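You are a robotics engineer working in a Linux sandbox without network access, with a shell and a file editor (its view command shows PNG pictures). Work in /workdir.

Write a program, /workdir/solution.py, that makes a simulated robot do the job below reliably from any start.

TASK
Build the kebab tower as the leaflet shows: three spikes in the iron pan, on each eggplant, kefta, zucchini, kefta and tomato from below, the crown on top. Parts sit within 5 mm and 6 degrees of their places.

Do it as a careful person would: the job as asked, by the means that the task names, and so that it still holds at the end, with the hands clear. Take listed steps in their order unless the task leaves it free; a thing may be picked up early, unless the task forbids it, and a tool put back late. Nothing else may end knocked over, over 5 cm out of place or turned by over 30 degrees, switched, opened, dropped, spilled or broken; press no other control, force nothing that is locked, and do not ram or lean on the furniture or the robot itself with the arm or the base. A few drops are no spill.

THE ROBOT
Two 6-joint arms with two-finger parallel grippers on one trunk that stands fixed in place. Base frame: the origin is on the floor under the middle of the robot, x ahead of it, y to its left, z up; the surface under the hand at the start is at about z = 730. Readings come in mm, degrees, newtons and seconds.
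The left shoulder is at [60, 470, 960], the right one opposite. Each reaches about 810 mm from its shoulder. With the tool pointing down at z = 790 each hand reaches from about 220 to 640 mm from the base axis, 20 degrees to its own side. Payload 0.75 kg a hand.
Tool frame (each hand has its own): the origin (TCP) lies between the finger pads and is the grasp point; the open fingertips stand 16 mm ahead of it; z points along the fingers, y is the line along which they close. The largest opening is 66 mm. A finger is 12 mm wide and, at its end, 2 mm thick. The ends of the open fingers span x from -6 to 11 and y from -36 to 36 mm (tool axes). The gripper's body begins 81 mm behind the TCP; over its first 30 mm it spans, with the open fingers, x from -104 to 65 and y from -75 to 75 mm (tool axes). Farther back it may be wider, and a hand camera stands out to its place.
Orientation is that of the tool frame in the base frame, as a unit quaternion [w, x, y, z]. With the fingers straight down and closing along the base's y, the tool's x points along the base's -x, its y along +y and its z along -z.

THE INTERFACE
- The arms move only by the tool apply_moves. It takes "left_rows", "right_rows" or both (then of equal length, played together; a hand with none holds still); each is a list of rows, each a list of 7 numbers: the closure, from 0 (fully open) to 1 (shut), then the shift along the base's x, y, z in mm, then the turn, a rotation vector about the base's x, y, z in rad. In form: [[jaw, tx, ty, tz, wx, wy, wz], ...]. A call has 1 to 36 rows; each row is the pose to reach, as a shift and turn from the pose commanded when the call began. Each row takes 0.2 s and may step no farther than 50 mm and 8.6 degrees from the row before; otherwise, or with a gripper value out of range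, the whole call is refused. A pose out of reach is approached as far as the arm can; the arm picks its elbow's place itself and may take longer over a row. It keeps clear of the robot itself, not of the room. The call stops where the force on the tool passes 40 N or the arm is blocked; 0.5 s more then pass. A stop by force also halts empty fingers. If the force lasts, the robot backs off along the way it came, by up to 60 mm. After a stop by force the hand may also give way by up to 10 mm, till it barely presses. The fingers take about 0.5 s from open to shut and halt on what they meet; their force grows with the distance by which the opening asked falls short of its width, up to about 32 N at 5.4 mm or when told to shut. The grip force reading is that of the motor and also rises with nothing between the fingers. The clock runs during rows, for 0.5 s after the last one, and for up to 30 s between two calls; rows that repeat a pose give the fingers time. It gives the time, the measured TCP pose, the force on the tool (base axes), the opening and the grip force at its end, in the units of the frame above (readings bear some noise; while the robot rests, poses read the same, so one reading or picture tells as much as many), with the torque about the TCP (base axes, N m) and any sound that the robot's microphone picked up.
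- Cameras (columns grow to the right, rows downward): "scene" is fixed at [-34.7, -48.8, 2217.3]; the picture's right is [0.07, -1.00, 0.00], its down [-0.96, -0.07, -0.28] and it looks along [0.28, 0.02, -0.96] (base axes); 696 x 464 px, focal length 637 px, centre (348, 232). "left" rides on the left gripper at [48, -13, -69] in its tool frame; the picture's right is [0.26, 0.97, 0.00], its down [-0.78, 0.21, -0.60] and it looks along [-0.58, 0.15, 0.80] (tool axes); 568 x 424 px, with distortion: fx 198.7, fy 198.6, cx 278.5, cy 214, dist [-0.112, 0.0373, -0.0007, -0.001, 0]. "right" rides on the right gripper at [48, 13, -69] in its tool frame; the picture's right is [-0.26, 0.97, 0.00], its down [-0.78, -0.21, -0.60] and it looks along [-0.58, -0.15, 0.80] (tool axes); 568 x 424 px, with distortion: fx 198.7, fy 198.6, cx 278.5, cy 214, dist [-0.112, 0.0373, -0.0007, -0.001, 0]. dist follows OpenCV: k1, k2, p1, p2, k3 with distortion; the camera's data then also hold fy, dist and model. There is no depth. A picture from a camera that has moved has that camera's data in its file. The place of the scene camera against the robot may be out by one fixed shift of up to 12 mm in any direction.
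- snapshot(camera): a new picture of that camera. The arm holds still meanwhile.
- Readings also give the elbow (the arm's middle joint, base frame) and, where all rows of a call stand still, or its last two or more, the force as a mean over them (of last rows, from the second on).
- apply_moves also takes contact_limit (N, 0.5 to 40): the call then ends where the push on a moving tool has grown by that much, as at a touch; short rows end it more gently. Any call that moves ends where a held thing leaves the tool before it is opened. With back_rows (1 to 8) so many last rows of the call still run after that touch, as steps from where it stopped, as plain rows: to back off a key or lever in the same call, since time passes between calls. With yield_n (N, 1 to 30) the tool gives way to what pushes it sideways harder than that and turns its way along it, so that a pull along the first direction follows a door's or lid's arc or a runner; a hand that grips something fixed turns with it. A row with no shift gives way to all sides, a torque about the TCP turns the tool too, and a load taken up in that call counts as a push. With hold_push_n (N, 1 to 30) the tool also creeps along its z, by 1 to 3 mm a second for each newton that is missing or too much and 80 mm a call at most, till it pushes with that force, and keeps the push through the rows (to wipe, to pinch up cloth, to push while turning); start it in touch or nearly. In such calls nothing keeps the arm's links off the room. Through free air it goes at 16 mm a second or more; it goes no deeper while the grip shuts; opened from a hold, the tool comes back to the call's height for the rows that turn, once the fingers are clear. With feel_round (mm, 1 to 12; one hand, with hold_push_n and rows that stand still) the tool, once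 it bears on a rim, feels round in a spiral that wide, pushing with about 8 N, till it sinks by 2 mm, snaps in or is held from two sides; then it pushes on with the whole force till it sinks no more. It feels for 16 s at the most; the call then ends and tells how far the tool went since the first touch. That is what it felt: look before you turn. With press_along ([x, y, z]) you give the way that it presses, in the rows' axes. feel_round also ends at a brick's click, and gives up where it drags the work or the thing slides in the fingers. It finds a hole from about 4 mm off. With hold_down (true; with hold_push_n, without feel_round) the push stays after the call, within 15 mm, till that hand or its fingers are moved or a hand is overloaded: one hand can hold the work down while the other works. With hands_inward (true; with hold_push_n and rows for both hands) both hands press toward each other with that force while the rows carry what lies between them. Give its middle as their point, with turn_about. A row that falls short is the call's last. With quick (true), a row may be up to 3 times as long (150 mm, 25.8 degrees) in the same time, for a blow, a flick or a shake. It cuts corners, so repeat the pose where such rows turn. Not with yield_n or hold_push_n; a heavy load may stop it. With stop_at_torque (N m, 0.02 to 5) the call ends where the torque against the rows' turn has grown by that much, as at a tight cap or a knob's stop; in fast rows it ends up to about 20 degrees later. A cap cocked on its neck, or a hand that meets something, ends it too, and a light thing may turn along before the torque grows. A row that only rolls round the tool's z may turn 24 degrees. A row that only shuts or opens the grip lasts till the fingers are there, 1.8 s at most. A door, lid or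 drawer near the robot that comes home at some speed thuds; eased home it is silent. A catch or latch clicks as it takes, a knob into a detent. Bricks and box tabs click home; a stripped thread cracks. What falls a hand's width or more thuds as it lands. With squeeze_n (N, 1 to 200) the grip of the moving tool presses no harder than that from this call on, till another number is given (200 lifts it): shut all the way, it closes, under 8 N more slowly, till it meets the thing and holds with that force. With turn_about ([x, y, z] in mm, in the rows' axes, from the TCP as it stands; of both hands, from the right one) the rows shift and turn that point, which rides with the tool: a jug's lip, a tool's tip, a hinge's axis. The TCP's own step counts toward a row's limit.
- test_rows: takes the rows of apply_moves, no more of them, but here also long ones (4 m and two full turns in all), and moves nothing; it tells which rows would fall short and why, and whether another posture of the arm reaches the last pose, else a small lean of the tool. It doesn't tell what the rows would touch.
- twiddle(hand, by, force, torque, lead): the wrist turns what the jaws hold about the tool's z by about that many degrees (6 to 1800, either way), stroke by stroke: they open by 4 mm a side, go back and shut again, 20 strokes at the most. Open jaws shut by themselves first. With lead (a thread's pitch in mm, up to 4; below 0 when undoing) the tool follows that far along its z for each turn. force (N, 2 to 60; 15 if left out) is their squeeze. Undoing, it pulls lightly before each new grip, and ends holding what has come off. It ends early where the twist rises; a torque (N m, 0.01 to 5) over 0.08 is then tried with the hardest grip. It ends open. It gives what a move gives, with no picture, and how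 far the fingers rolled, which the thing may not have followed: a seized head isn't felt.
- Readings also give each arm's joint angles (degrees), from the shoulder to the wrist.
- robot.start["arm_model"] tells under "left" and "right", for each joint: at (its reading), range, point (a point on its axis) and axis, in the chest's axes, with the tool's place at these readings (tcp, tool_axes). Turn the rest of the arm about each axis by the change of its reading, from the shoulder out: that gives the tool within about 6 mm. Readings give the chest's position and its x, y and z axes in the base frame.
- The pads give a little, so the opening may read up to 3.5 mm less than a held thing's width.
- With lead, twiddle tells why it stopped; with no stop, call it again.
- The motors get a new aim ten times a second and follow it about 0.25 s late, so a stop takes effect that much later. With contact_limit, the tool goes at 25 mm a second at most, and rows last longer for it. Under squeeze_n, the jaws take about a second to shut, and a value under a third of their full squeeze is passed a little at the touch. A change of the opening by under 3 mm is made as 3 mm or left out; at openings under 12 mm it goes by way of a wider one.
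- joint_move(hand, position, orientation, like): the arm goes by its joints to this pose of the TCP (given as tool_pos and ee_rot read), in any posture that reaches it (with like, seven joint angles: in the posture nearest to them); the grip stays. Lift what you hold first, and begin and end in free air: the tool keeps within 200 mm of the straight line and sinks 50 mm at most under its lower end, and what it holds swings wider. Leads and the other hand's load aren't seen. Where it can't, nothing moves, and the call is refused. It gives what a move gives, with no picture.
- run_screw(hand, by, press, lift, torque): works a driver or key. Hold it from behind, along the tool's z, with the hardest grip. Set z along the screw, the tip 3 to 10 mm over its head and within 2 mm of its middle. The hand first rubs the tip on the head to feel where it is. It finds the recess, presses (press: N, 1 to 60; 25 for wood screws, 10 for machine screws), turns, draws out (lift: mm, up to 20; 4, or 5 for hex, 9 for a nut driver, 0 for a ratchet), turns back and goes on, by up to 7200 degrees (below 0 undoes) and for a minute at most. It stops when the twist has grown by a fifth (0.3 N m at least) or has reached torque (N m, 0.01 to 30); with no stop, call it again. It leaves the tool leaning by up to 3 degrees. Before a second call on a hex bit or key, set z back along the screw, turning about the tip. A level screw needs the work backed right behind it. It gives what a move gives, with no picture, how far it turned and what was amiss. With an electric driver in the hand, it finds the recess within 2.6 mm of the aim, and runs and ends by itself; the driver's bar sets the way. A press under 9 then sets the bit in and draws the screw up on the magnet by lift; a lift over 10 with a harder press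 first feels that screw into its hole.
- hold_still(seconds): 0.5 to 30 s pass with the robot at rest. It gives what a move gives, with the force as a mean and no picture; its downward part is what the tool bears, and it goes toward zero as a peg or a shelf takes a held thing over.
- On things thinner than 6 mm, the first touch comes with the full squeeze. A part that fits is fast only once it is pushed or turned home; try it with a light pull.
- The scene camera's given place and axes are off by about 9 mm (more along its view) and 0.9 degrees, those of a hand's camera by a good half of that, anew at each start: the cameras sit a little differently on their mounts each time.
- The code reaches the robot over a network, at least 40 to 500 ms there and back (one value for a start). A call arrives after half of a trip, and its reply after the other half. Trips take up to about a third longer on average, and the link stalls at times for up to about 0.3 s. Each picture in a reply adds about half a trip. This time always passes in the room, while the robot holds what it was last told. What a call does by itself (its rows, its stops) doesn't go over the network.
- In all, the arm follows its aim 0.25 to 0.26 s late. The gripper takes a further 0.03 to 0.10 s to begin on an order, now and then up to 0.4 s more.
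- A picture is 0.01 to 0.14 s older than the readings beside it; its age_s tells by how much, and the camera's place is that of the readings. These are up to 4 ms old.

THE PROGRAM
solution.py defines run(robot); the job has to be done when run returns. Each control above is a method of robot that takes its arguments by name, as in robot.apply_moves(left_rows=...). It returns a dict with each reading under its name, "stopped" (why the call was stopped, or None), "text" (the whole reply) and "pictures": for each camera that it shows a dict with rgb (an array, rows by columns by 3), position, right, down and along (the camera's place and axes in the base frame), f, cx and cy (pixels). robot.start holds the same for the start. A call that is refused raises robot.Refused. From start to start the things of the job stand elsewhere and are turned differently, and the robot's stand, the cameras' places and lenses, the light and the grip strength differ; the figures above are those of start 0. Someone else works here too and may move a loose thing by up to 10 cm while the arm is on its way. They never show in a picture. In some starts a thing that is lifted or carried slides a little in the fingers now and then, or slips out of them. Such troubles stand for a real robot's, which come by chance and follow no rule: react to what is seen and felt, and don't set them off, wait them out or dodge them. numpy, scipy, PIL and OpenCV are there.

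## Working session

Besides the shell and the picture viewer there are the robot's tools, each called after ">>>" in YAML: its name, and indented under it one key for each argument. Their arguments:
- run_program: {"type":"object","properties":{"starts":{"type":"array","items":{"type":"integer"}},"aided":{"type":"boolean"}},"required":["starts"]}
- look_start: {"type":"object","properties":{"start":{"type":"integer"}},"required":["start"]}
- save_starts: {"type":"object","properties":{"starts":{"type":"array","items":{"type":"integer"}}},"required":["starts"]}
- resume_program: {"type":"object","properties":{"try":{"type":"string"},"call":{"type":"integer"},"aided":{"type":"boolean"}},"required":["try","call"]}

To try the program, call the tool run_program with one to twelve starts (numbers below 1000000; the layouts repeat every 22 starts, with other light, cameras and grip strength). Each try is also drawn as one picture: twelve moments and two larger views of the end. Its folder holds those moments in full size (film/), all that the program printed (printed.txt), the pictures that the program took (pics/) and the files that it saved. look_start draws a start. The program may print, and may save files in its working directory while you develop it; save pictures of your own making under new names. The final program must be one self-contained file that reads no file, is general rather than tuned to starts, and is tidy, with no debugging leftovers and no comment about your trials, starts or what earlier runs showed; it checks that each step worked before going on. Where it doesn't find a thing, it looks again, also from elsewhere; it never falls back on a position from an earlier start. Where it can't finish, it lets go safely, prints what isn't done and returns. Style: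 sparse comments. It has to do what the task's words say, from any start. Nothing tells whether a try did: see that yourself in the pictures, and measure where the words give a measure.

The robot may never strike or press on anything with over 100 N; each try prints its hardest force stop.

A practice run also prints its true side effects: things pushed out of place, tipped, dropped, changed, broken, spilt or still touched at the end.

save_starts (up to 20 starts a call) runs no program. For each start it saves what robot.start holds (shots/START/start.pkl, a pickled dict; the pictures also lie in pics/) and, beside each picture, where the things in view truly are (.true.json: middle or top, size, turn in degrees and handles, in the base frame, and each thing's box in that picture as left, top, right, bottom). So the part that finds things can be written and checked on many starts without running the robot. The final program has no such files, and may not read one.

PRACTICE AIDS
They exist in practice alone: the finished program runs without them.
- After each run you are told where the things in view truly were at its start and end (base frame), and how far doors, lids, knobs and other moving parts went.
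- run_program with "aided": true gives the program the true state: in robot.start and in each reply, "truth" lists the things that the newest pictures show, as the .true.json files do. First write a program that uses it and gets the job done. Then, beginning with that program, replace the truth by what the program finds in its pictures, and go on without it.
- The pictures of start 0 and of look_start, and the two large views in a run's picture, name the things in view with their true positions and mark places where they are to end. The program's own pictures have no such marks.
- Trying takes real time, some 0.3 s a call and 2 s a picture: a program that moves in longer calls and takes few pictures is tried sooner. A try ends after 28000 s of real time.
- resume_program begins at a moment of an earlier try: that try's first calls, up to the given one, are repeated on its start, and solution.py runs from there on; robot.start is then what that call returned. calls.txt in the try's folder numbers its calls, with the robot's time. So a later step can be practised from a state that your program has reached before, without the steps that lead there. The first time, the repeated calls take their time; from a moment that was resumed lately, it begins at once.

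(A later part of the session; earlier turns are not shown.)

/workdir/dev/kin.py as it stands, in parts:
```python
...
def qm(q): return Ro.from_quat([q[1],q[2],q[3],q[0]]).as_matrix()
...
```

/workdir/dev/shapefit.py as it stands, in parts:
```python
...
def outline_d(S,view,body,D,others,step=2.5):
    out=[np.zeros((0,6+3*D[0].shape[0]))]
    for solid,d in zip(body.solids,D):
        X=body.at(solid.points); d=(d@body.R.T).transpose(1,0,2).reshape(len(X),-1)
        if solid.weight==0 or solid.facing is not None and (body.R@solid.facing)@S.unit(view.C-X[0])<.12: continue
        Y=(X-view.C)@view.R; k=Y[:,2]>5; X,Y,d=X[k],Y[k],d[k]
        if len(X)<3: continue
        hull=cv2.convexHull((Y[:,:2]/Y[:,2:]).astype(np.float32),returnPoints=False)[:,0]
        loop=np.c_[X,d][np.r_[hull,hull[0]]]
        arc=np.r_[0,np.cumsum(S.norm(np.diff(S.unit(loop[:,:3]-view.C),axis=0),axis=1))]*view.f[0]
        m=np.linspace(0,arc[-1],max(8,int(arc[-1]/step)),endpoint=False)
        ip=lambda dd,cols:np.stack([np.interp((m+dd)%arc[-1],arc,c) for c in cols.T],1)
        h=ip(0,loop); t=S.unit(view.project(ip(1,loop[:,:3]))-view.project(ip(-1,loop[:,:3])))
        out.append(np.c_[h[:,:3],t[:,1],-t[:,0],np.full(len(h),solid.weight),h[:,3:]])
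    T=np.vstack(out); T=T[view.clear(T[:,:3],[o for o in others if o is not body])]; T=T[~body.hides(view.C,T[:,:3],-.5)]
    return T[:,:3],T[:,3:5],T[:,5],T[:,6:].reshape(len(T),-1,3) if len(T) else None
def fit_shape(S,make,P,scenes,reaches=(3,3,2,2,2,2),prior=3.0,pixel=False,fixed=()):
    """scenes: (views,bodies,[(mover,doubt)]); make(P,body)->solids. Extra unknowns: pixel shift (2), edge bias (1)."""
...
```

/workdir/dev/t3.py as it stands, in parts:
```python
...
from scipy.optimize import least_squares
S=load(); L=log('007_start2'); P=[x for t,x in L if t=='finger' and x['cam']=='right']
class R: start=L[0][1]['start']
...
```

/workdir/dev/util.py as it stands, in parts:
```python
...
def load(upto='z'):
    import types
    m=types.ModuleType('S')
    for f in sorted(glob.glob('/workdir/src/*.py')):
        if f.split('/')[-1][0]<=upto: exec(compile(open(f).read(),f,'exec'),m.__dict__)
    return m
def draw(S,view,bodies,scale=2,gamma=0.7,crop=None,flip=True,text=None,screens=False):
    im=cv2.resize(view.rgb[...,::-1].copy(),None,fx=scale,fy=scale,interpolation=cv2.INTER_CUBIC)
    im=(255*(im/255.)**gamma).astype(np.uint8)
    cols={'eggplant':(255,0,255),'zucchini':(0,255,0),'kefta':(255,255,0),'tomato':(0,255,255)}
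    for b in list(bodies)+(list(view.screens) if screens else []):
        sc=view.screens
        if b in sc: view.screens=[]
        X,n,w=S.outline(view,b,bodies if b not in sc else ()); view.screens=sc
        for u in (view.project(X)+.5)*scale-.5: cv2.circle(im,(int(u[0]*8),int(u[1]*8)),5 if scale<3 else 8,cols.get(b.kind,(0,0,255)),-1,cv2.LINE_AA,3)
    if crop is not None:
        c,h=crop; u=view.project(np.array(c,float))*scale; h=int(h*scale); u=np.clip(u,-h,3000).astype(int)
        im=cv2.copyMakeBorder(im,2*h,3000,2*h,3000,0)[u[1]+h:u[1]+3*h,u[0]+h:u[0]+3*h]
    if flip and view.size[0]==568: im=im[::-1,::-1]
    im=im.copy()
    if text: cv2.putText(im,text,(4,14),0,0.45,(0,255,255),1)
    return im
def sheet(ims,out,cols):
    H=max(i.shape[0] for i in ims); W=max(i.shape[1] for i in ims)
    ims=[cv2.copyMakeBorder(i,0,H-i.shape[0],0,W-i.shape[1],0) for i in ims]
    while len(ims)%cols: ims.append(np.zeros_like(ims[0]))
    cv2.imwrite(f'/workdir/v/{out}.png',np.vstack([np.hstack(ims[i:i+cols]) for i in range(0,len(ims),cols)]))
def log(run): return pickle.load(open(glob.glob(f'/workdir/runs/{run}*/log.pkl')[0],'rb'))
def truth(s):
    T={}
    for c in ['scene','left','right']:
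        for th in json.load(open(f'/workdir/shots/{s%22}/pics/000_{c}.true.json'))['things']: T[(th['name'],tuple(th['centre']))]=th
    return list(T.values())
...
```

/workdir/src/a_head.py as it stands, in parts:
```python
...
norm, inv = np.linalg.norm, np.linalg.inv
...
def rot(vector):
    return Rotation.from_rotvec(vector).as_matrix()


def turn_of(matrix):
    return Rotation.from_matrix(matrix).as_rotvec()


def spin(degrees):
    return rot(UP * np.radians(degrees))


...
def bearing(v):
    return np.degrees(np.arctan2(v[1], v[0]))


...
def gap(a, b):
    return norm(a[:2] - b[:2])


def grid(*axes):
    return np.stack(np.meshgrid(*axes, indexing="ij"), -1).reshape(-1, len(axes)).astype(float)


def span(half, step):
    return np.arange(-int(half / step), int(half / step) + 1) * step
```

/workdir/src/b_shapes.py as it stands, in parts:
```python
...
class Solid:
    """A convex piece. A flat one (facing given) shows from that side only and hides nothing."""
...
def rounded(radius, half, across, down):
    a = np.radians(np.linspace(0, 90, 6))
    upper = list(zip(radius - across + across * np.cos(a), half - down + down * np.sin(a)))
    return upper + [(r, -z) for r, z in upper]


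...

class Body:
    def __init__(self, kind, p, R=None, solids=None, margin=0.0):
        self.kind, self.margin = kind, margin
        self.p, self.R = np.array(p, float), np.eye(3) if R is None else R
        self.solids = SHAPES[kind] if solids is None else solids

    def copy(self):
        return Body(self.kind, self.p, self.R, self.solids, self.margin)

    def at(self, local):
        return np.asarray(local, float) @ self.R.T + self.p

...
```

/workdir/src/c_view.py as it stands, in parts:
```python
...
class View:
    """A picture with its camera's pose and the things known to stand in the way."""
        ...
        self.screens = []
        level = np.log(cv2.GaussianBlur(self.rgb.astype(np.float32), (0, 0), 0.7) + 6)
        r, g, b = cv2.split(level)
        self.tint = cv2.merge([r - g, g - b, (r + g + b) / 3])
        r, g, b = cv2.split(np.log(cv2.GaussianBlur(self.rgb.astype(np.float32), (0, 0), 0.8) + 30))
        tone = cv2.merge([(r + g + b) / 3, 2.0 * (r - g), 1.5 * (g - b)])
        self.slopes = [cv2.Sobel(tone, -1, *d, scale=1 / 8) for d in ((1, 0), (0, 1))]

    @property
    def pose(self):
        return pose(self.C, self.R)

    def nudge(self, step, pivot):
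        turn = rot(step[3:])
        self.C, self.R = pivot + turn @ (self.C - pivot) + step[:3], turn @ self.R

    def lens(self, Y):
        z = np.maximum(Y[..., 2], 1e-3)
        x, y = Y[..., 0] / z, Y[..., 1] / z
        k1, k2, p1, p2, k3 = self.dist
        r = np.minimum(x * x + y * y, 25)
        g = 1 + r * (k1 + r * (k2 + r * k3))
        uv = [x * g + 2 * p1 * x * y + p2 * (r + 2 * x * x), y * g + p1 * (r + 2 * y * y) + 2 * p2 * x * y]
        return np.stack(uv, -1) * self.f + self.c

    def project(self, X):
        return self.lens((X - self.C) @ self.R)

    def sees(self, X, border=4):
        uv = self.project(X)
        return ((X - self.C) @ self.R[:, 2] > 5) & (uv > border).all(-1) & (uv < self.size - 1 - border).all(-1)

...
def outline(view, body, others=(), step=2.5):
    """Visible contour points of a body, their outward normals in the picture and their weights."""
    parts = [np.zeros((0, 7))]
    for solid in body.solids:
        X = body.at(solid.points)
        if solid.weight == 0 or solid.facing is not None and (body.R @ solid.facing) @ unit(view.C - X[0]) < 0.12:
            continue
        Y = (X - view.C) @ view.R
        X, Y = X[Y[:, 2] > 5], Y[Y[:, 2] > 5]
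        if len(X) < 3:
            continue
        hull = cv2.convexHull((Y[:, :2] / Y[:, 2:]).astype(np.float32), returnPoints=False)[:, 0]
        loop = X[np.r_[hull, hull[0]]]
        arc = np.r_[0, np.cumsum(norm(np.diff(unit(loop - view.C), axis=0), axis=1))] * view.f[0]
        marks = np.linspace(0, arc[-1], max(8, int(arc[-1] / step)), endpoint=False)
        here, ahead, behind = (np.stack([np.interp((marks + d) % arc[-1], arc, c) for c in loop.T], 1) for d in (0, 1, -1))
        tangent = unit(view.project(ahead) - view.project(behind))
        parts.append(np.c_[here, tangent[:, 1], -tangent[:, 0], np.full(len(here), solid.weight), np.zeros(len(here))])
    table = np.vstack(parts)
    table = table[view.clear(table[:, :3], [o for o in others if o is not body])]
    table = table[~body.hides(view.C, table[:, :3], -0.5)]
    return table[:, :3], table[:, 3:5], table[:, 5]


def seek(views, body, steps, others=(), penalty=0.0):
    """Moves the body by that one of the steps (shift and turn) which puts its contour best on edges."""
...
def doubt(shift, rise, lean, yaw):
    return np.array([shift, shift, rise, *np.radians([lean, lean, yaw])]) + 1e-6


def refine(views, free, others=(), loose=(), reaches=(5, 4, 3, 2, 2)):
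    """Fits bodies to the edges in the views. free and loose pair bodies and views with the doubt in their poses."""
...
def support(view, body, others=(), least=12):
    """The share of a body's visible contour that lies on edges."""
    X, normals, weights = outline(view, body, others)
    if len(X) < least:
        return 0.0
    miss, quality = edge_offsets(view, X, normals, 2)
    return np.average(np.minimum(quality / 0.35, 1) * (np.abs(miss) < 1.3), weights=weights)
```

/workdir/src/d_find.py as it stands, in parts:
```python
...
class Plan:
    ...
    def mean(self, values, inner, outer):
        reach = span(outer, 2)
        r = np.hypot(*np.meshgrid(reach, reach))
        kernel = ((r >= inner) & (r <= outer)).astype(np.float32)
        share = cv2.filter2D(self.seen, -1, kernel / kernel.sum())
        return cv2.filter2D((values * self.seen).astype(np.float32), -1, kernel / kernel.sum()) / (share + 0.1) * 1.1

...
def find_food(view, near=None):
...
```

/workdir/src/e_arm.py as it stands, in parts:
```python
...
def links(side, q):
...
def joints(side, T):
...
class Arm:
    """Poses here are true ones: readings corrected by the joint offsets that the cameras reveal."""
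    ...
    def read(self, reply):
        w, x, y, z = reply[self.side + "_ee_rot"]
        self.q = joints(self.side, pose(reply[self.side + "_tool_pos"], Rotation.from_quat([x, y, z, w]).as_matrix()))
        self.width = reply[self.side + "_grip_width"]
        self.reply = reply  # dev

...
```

View /workdir/v/m1.png

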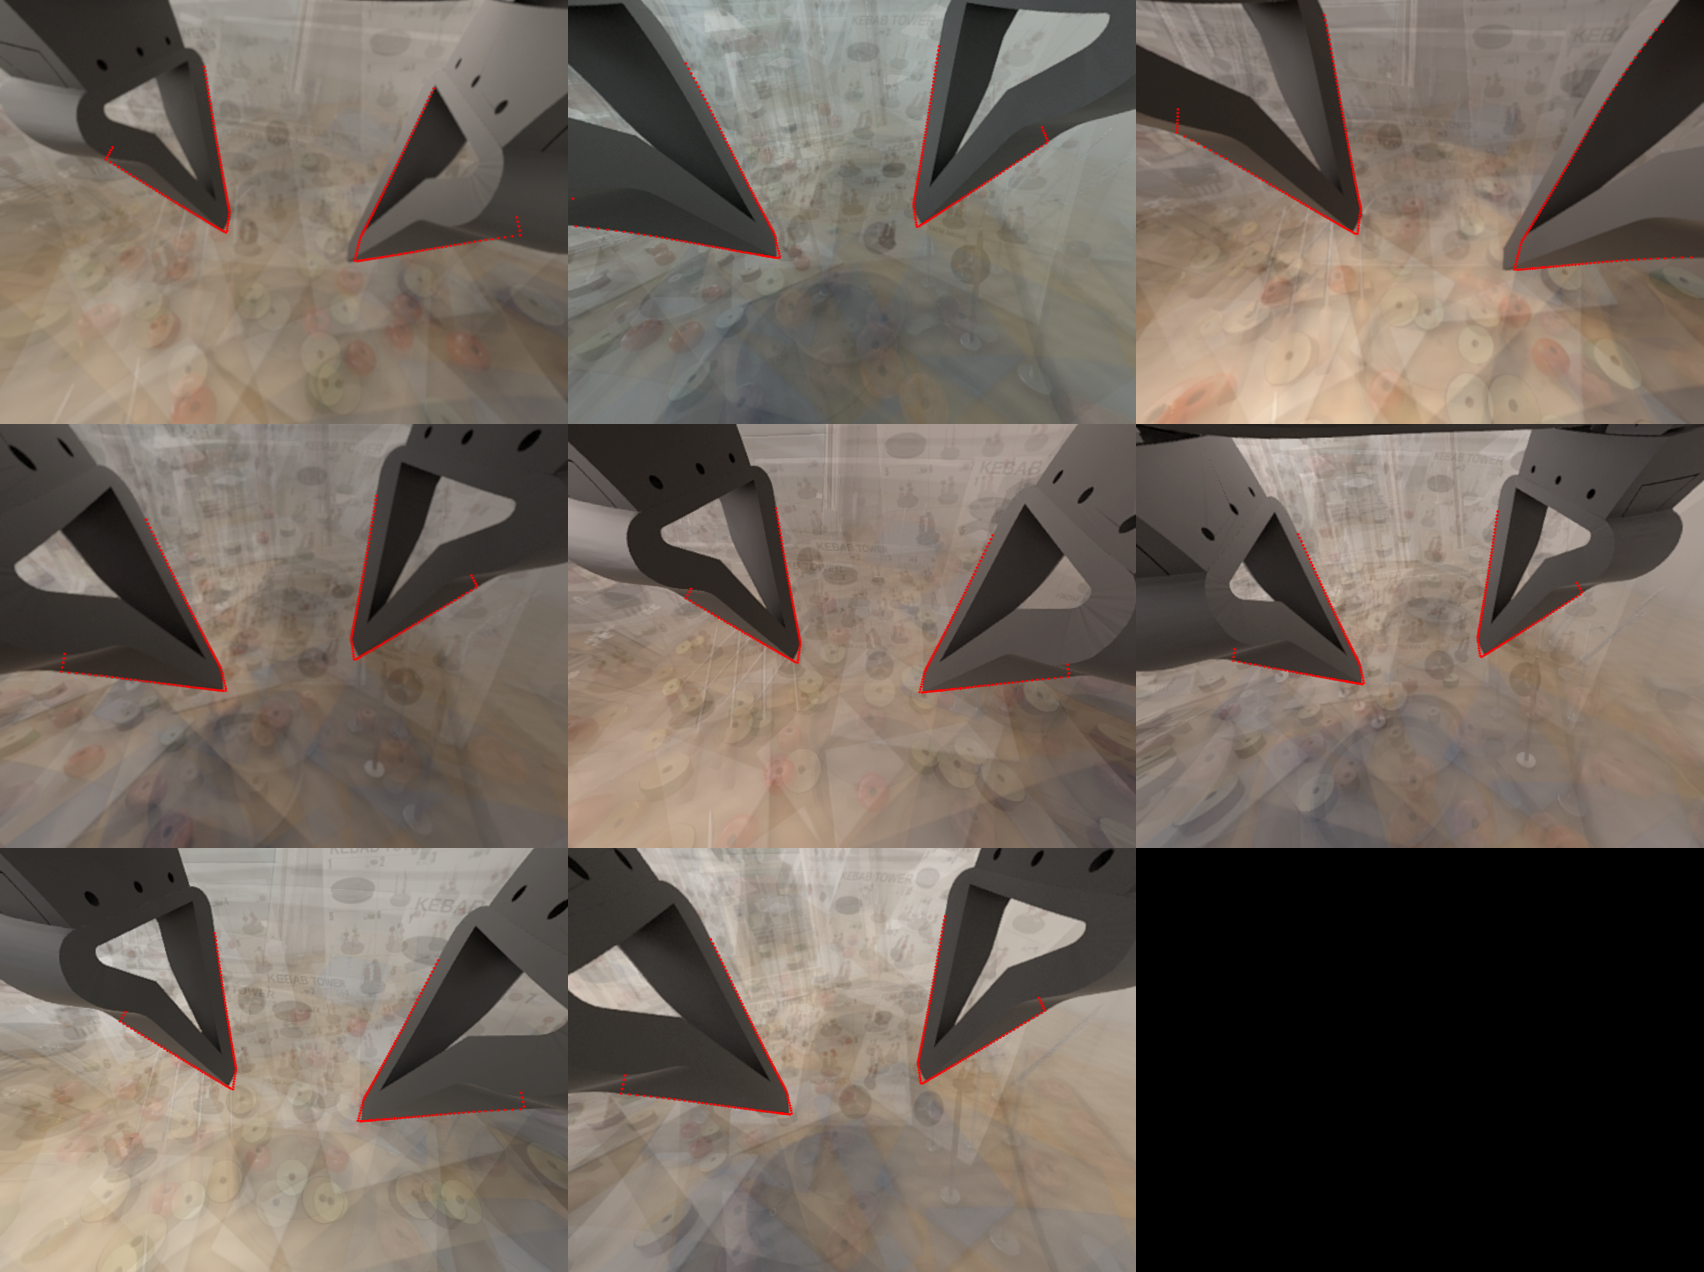

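```bash
cd /workdir && sed -i 's/if len(X) < 3:/if len(X) < 2:/' src/c_view.py && sed -i 's/if len(X)<3: continue/if len(X)<2: continue/' dev/shapefit.py && cat > dev/t4.py <<'EOF'
from shapefit import *
S=load()
def fingers(P,b):
    out=[]
    for s in (1,-1):
        def so(*pts,**k):
            pts=np.array(pts,float); pts[:,1]=s*(pts[:,1]+b.w/2); return S.Solid(pts,hides=False,**k)
        A,B,C=(10,P['ya'],16),(P['xt'],P['yt'],16),(P['xc'],P['yc'],P['zc'])
        out+=[so(A,B,weight=2),so(B,(P['xk'],P['yk'],-30)),so((10,P['ya']+P['th'],16),(P['xb'],P['yb'],-20)),so(C,(P['xh'],P['yh'],-35)),so(C,(P['xg'],P['yg'],-30))]
    return out
P=dict(ya=0,th=0.5,xt=1,yt=0,xc=3.35,yc=1.6,zc=-1.2,xk=-15,yk=5,xb=16.4,yb=18,xh=-9.6,yh=5.1,xg=8.6,yg=4.6)
scenes=[]; show=[]
for run in ('007_start0','007_start1','007_start2','007_start4'):
    L=log(run)
    class R: start=L[0][1]['start']
    for side in ('left','right'):
        M=S.Arm(R,side).mount; X=[x for t,x in L if t=='cal' and x['cam']==side]; V=[S.View(x['pic']) for x in X]
        for v in V: v.C,v.R=M[:3,3].copy(),M[:3,:3].copy()
        b=S.Body('fingers',[0,0,0],solids=[]); b.w=65.9; b.solids=fingers(P,b); t=time.time()
        sc=S.seek(V[::2],b,S.grid(S.span(18,1.5),S.span(12,1),S.span(22,2),[0],[0],[0]))
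        p0=b.p.copy(); S.refine(V,[(b,S.doubt(5,5,.5,.5))]); print(run,side,sc.round(2),p0,b.p,np.degrees(S.turn_of(b.R)),S.support(V[0],b).round(2),round(time.time()-t,1))
        # second opening shares the pose
        x=[x for t,x in L if t=='finger' and x['cam']==side][1]; v=S.View(x['pic']); v.C,v.R=M[:3,3].copy(),M[:3,:3].copy()
        class Twin(S.Body):
            def __init__(s,o,w): s.o=o; s.w=w; s.key='twin'; s.kind='fingers'; s.margin=0
            p=property(lambda s:s.o.p); R=property(lambda s:s.o.R)
            def __eq__(s,o): return o is s or o is s.o
            __hash__=object.__hash__
        t2=Twin(b,44.15); v.only=[t2]; 
        class Only(list):
            def __contains__(s,o): return any(o is k for k in s)
        v.only=Only([t2])
        for u in V: u.only=Only([b])
        scenes.append((V+[v]*4,[b,t2],[(b,S.doubt(5,5,.3,.3))]))
P=fit_shape(S,fingers,P,scenes,reaches=(6,4,3,2,2,2),prior=1.5,fixed=('xb',))
for v,b,_ in scenes: print(b[0].p,np.degrees(S.turn_of(b[0].R)),S.support(v[0],b[0]).round(2))
sheet([draw(S,v[k],b[j:j+1],2,.7,crop=([0,0,0],150)) for (v,b,_) in scenes[1:4] for k,j in ((0,0),(-1,1))],'m1',3)
EOF
python3 dev/t4.py
```

```text
007_start0 left 0.54 [-4.5  1.   8. ] [-3.47  1.29  5.93] [ 0.05 -0.55  0.12] 0.71 1.4
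007_start0 right 0.56 [ -1.5   4.  -10. ] [-1.74  4.41 -9.69] [-0.   -0.02  0.46] 0.71 1.4
007_start1 left 0.57 [ 4.5 -2.  -8. ] [ 4.61 -1.95 -9.26] [ 0.47 -0.61  0.46] 0.71 1.3
007_start1 right 0.62 [ 0.  0. -2.] [-0.1  -0.01 -2.27] [ 0.44 -0.46  0.07] 0.72 1.3
007_start2 left 0.58 [0. 0. 6.] [ 0.46 -0.23  4.43] [ 0.22 -0.99 -0.  ] 0.7 1.3
007_start2 right 0.64 [-7.5  0.   8. ] [-6.99  0.56  5.83] [-0.16 -0.12  0.34] 0.72 1.3
007_start4 left 0.54 [ 0. -5.  2.] [-0.32 -4.92  2.64] [ 0.47 -0.22  0.85] 0.72 1.5
007_start4 right 0.57 [ 0.  0. -2.] [ 0.23  0.58 -3.2 ] [-0.15 -0.61  0.19] 0.68 1.3
reach 6 mean|miss| 1.053 bias -0.0 shift [0. 0.]
reach 4 mean|miss| 0.333 bias -0.0 shift [0. 0.]
reach 3 mean|miss| 0.264 bias -0.0 shift [0. 0.]
reach 2 mean|miss| 0.254 bias -0.0 shift [0. 0.]
reach 2 mean|miss| 0.252 bias -0.0 shift [0. 0.]
reach 2 mean|miss| 0.252 bias -0.0 shift [0. 0.]
ya=-0.28(0.04), th=1.82(0.15), xt=0.73(0.07), yt=-0.39(0.03), xc=3.14(0.05), yc=1.82(0.03), zc=-1.03(0.10), xk=-17.17(0.11), yk=4.33(0.04), yb=17.75(0.14), xh=-10.18(0.11), yh=5.40(0.04), xg=9.05(0.06), yg=4.09(0.05)
[-3.36  1.38  5.27] [ 0.05 -0.74  0.16] 0.92
[-1.95  4.43 -9.81] [-0.14 -0.58  0.41] 0.96
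[ 4.52 -1.8  -9.28] [ 0.17 -0.84  0.41] 0.95
[-0.15  0.02 -2.73] [ 0.41 -0.72  0.05] 0.94
[ 0.46 -0.21  4.02] [ 0.36 -1.14  0.06] 0.93
[-7.09  0.56  5.48] [-0.14 -0.47  0.34] 0.95
[-0.33 -4.88  2.23] [ 0.51 -0.36  0.89] 0.95
[ 0.21  0.6  -3.67] [-0.23 -0.82  0.16] 0.9
```

View /workdir/v/m1.png

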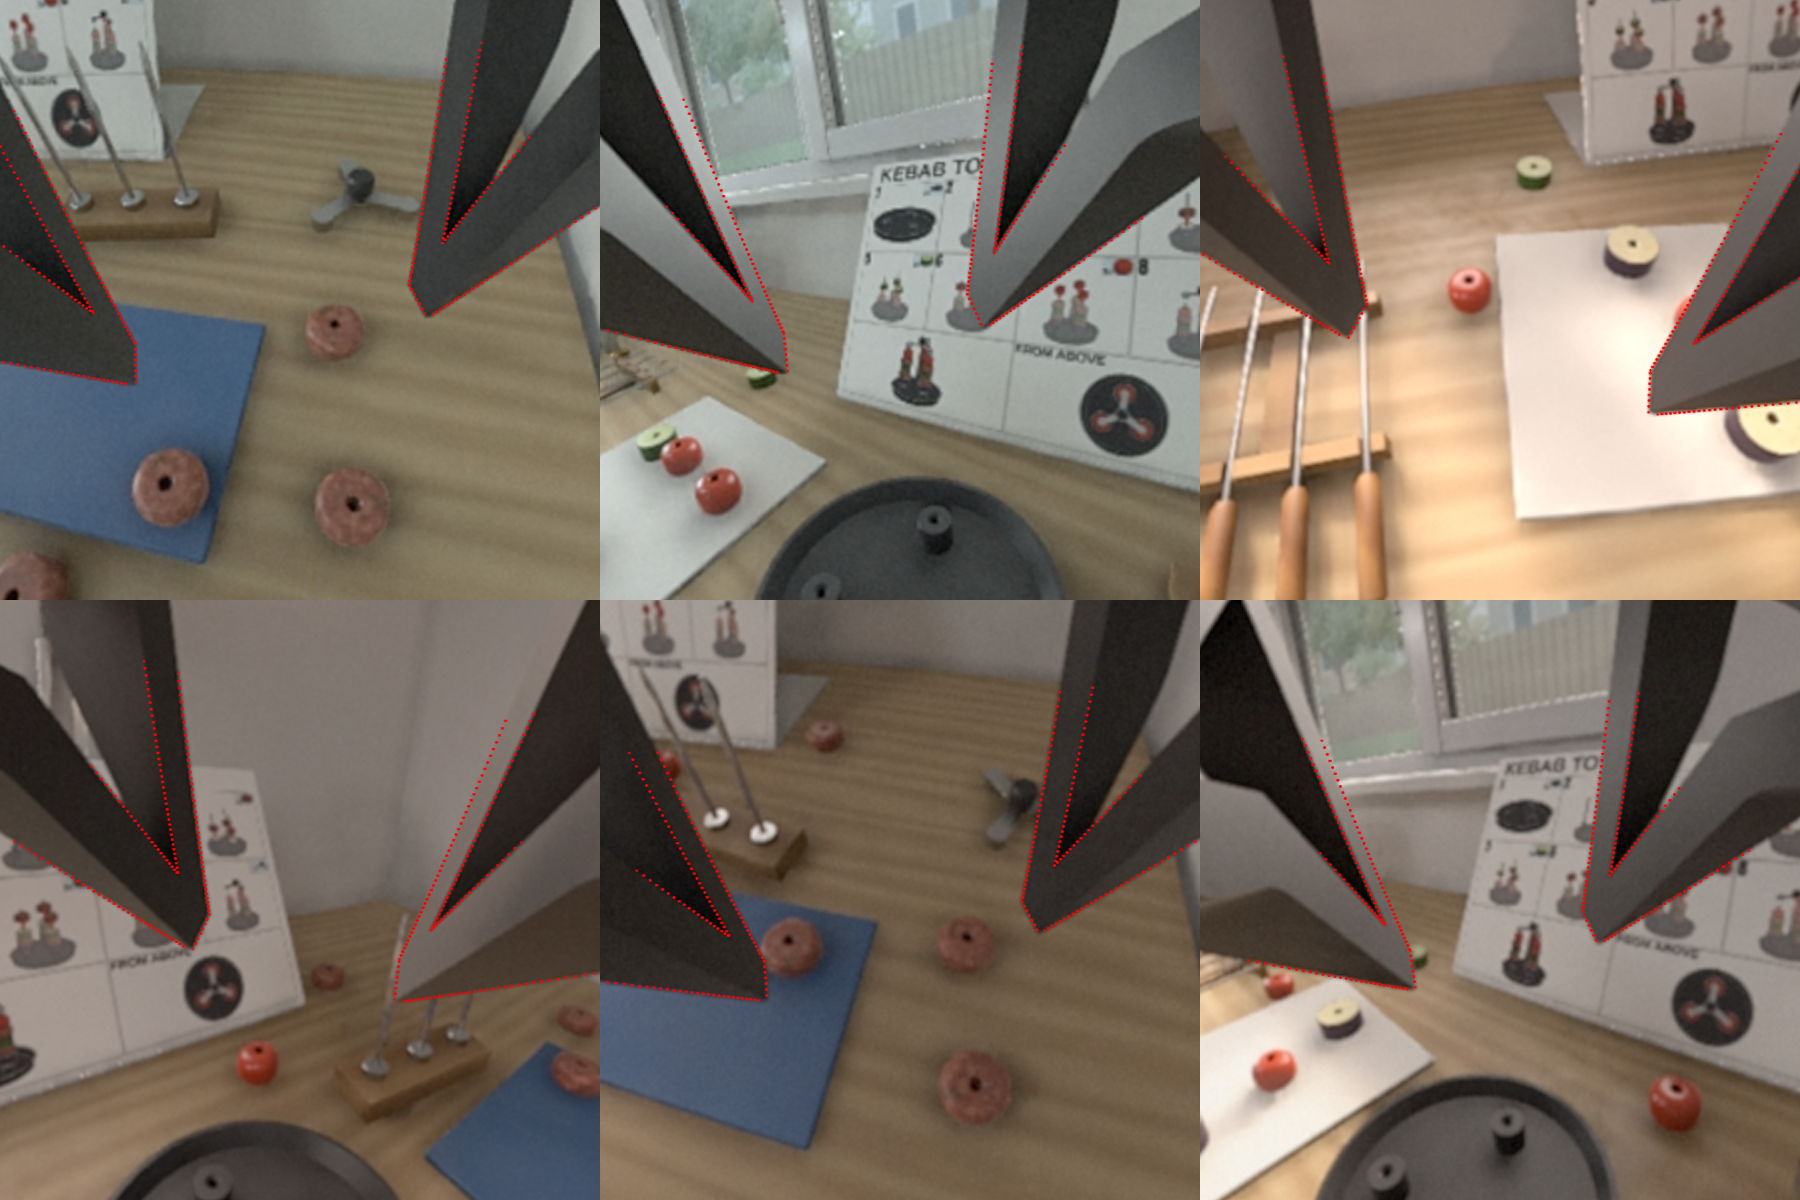

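```bash
cd /workdir && python3 - <<'EOF'
import sys; sys.path.insert(0,'dev')
from util import *
S=load()
R=S.rot([0,np.radians(-.7),0]); c=np.array([5,0,16.])
for n,p in dict(A=(10,-.28,16),B=(.73,-.39,16),C=(3.14,1.82,-1.03),K=(-17.17,4.33,-30),Ao=(10,1.54,16),Bo=(16.4,17.75,-20),H=(-10.18,5.4,-35),G=(9.05,4.09,-30)).items(): print(n,R@(np.array(p)-c)+c)
p='/workdir/src/b_shapes.py'; s=open(p).read()
s=s.replace('''

class Body:''','''

def mirrored(opening, *pieces, **options):
    return [Solid((np.array(piece, float) + [0, opening / 2, 0]) * [1, side, 1], **options) for piece in pieces for side in (1, -1)]


def finger_edges(opening):
    heel, toe, notch = (10, -0.3, 16), (0.7, -0.4, 16), (3.35, 1.8, -1.05)
    return mirrored(opening, (heel, toe), (heel, toe), (toe, (-16.6, 4.3, -30.3)), ((10, 1.5, 16), (16.85, 17.75, -19.9)),
                    (notch, (-9.55, 5.4, -35.2)), (notch, (9.6, 4.1, -30)), hides=False)


def finger_bulk(opening):
    blade = [(x, y, z) for z, xs, ys in ((16, (0.7, 10), (-0.3, 1.5)), (-40, (-20.5, 20.5), (5.5, 27))) for x in xs for y in ys]
    return mirrored(opening, blade, grid([-26, 24], [6, 27], [-40, -56]), grid([-21, 20], [7, 27], [-56, -78]), weight=0)


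class Body:''')
s=s.replace('''    @property
    def axis(self):''','''    @property
    def pose(self):
        return pose(self.p, self.R)

    @pose.setter
    def pose(self, T):
        self.p, self.R = T[:3, 3].copy(), T[:3, :3].copy()

    @property
    def axis(self):''')
open(p,'w').write(s)
p='/workdir/src/c_view.py'; s=open(p).read()
s=s.replace('''    def nudge(self, step, pivot):''','''    @pose.setter
    def pose(self, T):
        self.C, self.R = T[:3, 3].copy(), T[:3, :3].copy()

    def nudge(self, step, pivot):''')
open(p,'w').write(s)
EOF
cat > dev/t5.py <<'EOF'
# reference camera poses from true food positions -> dev/ref.pkl
from util import *
from kin import qm
from scipy.optimize import least_squares
S=load(); KN={'egg':'eggplant','zuc':'zucchini','kef':'kefta','sma':'tomato'}; out={}
def shots(s):
    for run in glob.glob(f'/workdir/runs/00[4-7]_start{s}'):
        for t,x in pickle.load(open(run+'/log.pkl','rb')):
            if isinstance(x,dict) and 'cam' in x and x['cam']!='scene' and t not in('hand','finger'):
                h=x['cam']; q=x['q'] if 'q' in x else S.joints(h,S.pose(x['read'][h+'_tool_pos'],qm(x['read'][h+'_ee_rot'])))
                yield h,q,x['pic']
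for s in (0,1,2,4,10,13):
    T=truth(s); B=[S.Body(KN[t['name'][:3]],t['centre']) for t in T if t['name'][:3] in KN]; A=list(shots(s))
    for h in ('left','right'):
        V=[(q,S.View(p),p) for hh,q,p in A if hh==h]
        M=np.mean([S.inv(S.links(h,q)[0])@v.pose for q,v,_ in V],0); M[:3,:3]=S.Rotation.from_matrix(M[:3,:3]).as_matrix()
        for q,v,_ in V: v.pose=M
        b=S.Body('fingers',[0,0,0],solids=S.finger_edges(65.9)); vs=[v for _,v,_ in V][:8]
        S.seek(vs[::2],b,S.grid(S.span(18,1.5),S.span(12,1),S.span(22,2),[0],[0],[0])); S.refine(vs,[(b,S.doubt(5,5,.3,.3))])
        M=S.inv(b.pose)@M; obs=[]
        for q,v,_ in V:
            Tq=S.links(h,q)[0]; v.pose=Tq@M; v.screens=[S.Body('hand',Tq[:3,3],Tq[:3,:3],S.finger_bulk(66),1.0)]; P=[];U=[]
            for f in S.find_food(v):
                c=[b for b in B if b.kind==f.kind]
                if c:
                    b=min(c,key=lambda b:S.gap(b.p,f.p))
                    if S.gap(b.p,f.p)<60: P.append(b.p);U.append(v.project(f.p))
            obs.append((np.array(P).reshape(-1,3),np.array(U).reshape(-1,2)))
        def cam(x,q): return S.links(h,q+np.radians(x[:6]))[0]@S.pose(x[6:9],S.rot(np.radians(x[9:12])))@M
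        def f(x):
            e=[]
            for (q,v,_),(P,U) in zip(V,obs): v.pose=cam(x,q); e.append((v.project(P)-U).ravel())
            return np.r_[np.concatenate(e),x[:6]/3,x[6:9]/2,x[9:]/0.4]
        r=least_squares(f,np.zeros(12),loss='soft_l1'); print(s,h,len(V),r.x,'res',np.median(abs(r.fun)).round(2),M[:3,3])
        out[s,h]=dict(M=M,x=r.x,V=[(q,cam(r.x,q),p) for q,v,p in V])
pickle.dump(out,open('dev/ref.pkl','wb'))
EOF
time python3 dev/t5.py
```

```text
A [10.   -0.28 16.06]
B [ 0.73 -0.39 15.95]
C [ 3.35  1.82 -1.05]
K [-16.61   4.33 -30.27]
Ao [10.    1.54 16.06]
Bo [ 16.84  17.75 -19.86]
H [ -9.56   5.4  -35.18]
G [  9.61   4.09 -29.95]
0 left 37 [-0.07  0.06 -0.35  0.07  0.31 -3.65  0.05 -0.1  -1.21  0.24 -0.57 -0.04] res 0.45 [ 52.2  -15.42 -74.33]
0 right 16 [-0.35 -0.08 -0.31  0.74  0.57 -0.89 -0.05  1.77 -0.45  0.01 -0.58 -0.02] res 0.29 [ 50.12   8.57 -60.27]
1 left 7 [-1.01 -0.17  0.4   2.28 -1.13  1.65 -1.7  -1.04 -2.44 -0.03 -0.18  0.03] res 0.4 [ 43.74 -10.38 -59.67]
1 right 7 [-0.37  0.36 -0.35  0.05  0.66 -4.24 -1.29  2.33 -2.47  0.02 -0.3  -0.04] res 0.4 [ 47.87  12.3  -67.53]
2 left 7 [-0.55  0.48 -0.68  2.    0.72  3.45 -1.01 -0.26 -1.79  0.34 -0.25  0.04] res 0.29 [ 48.55 -12.26 -72.79]
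2 right 7 [ 0.31  0.1  -0.39 -0.6   0.08 -1.36  0.27  1.22 -0.16 -0.1  -0.78 -0.02] res 0.28 [ 54.89  12.15 -75.81]
4 left 7 [-0.67 -0.16  0.61  1.39 -1.44  0.61 -0.92  0.51 -1.97  0.21 -0.34  0.01] res 0.31 [ 47.75 -10.1  -70.81]
4 right 7 [ 0.27  0.1  -0.2  -0.57 -0.01  0.1  -0.81  0.72 -1.48 -0.17 -0.39  0.  ] res 0.17 [ 47.85  12.23 -66.89]
10 left 11 [-2.56  0.67 -0.96  6.47  0.32 -1.52 -3.9  -5.58 -4.17 -1.19  0.29 -0.02] res 1.08 [ 49.76 -12.45 -67.35]
10 right 11 [-0.8  -1.77  1.78  3.35 -2.06  2.15 -0.52  0.02 -0.04 -0.11 -0.41  0.03] res 0.72 [ 47.73  15.39 -65.38]
13 left 11 [-0.81  1.31 -1.05  3.9   0.93 -0.41 -0.83 -0.54 -4.3   0.17 -0.53 -0.01] res 0.48 [ 52.29 -11.36 -65.83]
13 right 11 [-0.3   1.01 -0.75 -1.54  1.68 -2.88 -1.4   0.72 -4.56 -0.06 -0.55 -0.04] res 0.54 [ 47.87  14.27 -68.58]
real	0m50.329s
user	1m3.529s
sys	0m1.488s
```

```bash
cd /workdir && cat > dev/t6.py <<'EOF'
from shapefit import *
S=load(); ref=pickle.load(open('dev/ref.pkl','rb')); KN={'egg':'eggplant','zuc':'zucchini','kef':'kefta','sma':'tomato','iro':'pan','ste':'spike'}
def circ(r,z,at=(0,0),n=30):
    a=np.linspace(0,2*np.pi,n,endpoint=False); return np.c_[at[0]+r*np.cos(a),at[1]+r*np.sin(a),np.full(n,z)]
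def tu(prof,at=(0,0),n=30,**k): return S.Solid(np.vstack([circ(r,z,at,n) for r,z in prof]),**k)
def di(r,z,at=(0,0),side=1,n=30,weight=1): return S.Solid(circ(r,z,at,n),facing=S.UP*side,weight=weight)
def make(P,b):
    k=b.kind
    if k in('eggplant','zucchini'):
        r,h,bv=P[k+'_r'],P[k+'_h'],P[k+'_b']
        return [tu([(r-bv,-h),(r,-h+bv),(r,h-bv),(r-bv,h)]),di(P[k+'_hole'],h),di(r-P[k+'_cut'],h)]
    if k in('kefta','tomato'):
        return [tu(S.rounded(P[k+'_r'],P[k+'_h'],P[k+'_a'],P[k+'_d'])),di(P[k+'_hole'],P[k+'_hz'])]
    if k=='pan':
        o=[tu([(P['p_r0'],0),(P['p_r1'],P['p_h'])],n=72,hides=False)]
        for a in (0,120,240):
            c=S.spin(a)@[P['s_R'],0,0]; o+=[tu([(P['s_r'],12),(P['s_r'],30)],c,weight=0),di(P['s_r'],30,c),di(P['s_hole'],P['s_hz'],c,weight=2)]
        return o
    if k=='spike':
        return [tu([(P['k_r'],P['k_c1']+1),(P['k_r'],P['k_t']),(P['k_tr'],172)]),tu([(P['k_cr'],28),(P['k_cr'],P['k_c1'])],weight=0),di(P['k_cr'],P['k_c1'])]
P=dict(eggplant_r=23.3,eggplant_h=11,eggplant_b=1,eggplant_hole=4.2,eggplant_cut=.7,zucchini_r=20,zucchini_h=10,zucchini_b=1,zucchini_hole=4.2,zucchini_cut=.7,
 kefta_r=22,kefta_h=12,kefta_a=9,kefta_d=9,kefta_hole=4.2,kefta_hz=11.5,tomato_r=19,tomato_h=15,tomato_a=12,tomato_d=13,tomato_hole=4.2,tomato_hz=14,
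 p_r0=90,p_r1=96,p_h=18,s_R=52,s_r=11,s_hole=3.5,s_hz=28.5,k_r=3,k_c1=35,k_t=156,k_tr=.6,k_cr=11)
scenes=[]
for s in (0,1,2,4,10,13):
    B=[]; mv=[]
    for t in truth(s):
        k=KN.get(t['name'][:3])
        if not k or t['tilt'] or (k=='spike' and t['size'][2]!=172): continue
        p=np.array(t['centre'],float)
        if k=='pan': p[2]=730
        if k=='spike': p[2]=734
        b=S.Body(k,p,S.spin(t['yaw']),solids=[]); b.solids=make(P,b); B.append(b); mv.append((b,S.doubt(.3,.2,.3 if k=='spike' else .05,2 if k=='pan' else 0)))
    V=[]
    for h in ('left','right'):
        for q,T,p in ref[s,h]['V']:
            v=S.View(p); v.pose=T; H=T@S.inv(ref[s,h]['M']); v.screens=[S.Body('hand',H[:3,3],H[:3,:3],S.finger_bulk(66),1.5)]; v.q=q; v.h=h; v.s=s
            vis=[b for b in B if v.sees(b.p,10) and S.norm(b.p-v.C)<550 and b.kind in S.FOOD and S.support(v,b)>.45]
            v.only=vis+[b for b in B if b.kind not in S.FOOD and S.norm(b.p-v.C)<450 and v.sees(b.p+[0,0,30],0)]
            if len(v.only)>=4 and len(vis)>=2: V.append(v); mv.append((v,S.doubt(3,3,.7,.7)))
    pan=[b for b in B if b.kind=='pan'][0]; y0=S.bearing(pan.R[:,0])
    S.seek([v for v in V if pan in v.only],pan,S.grid([0],[0],[0],[0],[0],np.radians(np.arange(-60,60,1.5)))); print(s,len(V),'pan yaw rel',S.bearing(pan.R[:,0])-y0)
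    scenes.append((V,B,mv))
P=fit_shape(S,make,P,scenes,reaches=(5,4,3,3,2,2,2,2),pixel=True)
pickle.dump((P,[(v.s,v.h,v.q,v.pose,len(v.only)) for sc in scenes for v in sc[0]]),open('dev/fit.pkl','wb'))
ims=[]
for k in ('pan','spike','kefta','tomato','eggplant','zucchini'):
    c=sorted([(S.norm(b.p-v.C),id(v),id(b),v,b) for sc in scenes for v in sc[0] for b in v.only if b.kind==k],key=lambda x:x[:3])
    for d,_,_,v,b in c[:4:2]:
        im=draw(S,v,[b],4,.6,crop=(b.p+[0,0,80*(k=='spike')],{'pan':110,'spike':110}.get(k,45))); ims.append(cv2.resize(im,(440,440),interpolation=cv2.INTER_AREA))
sheet(ims,'m1',4)
EOF
time python3 dev/t6.py
```

```text
0 34 pan yaw rel -3.0
1 10 pan yaw rel -4.5
2 10 pan yaw rel -4.5
4 10 pan yaw rel -2.999999999999986
10 15 pan yaw rel -2.999999999999986
13 21 pan yaw rel 2.999999999999986
reach 5 mean|miss| 0.895 bias 0.015 shift [-0.56  0.22]
reach 4 mean|miss| 0.507 bias 0.046 shift [-0.68  0.24]
reach 3 mean|miss| 0.41 bias 0.076 shift [-0.67  0.22]
reach 3 mean|miss| 0.404 bias 0.1 shift [-0.65  0.22]
reach 2 mean|miss| 0.373 bias 0.109 shift [-0.64  0.22]
reach 2 mean|miss| 0.372 bias 0.114 shift [-0.63  0.22]
reach 2 mean|miss| 0.371 bias 0.117 shift [-0.63  0.21]
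reach 2 mean|miss| 0.372 bias 0.109 shift [-0.64  0.2 ]
eggplant_r=21.53(0.33), eggplant_h=10.23(0.06), eggplant_b=-1.08(0.34), eggplant_hole=3.33(3.00), eggplant_cut=-1.21(0.34), zucchini_r=18.88(0.32), zucchini_h=8.89(0.07), zucchini_b=-0.51(0.33), zucchini_hole=3.11(3.00), zucchini_cut=-0.63(0.33), kefta_r=21.75(0.06), kefta_h=10.98(0.49), kefta_a=6.69(1.18), kefta_d=6.11(0.62), kefta_hole=3.32(0.06), kefta_hz=11.03(0.11), tomato_r=17.90(0.35), tomato_h=19.34(2.83), tomato_a=11.59(3.00), tomato_d=9.07(2.83), tomato_hole=4.20(3.00), tomato_hz=14.00(3.00), p_r0=88.81(0.10), p_r1=94.88(0.08), p_h=19.40(0.14), s_R=50.73(0.23), s_r=10.19(0.16), s_hole=3.50(3.00), s_hz=28.50(3.00), k_r=2.43(0.04), k_c1=28.61(0.17), k_t=160.91(1.23), k_tr=1.12(0.17), k_cr=11.33(0.07)
real	0m23.307s
user	0m27.415s
sys	0m1.299s
```

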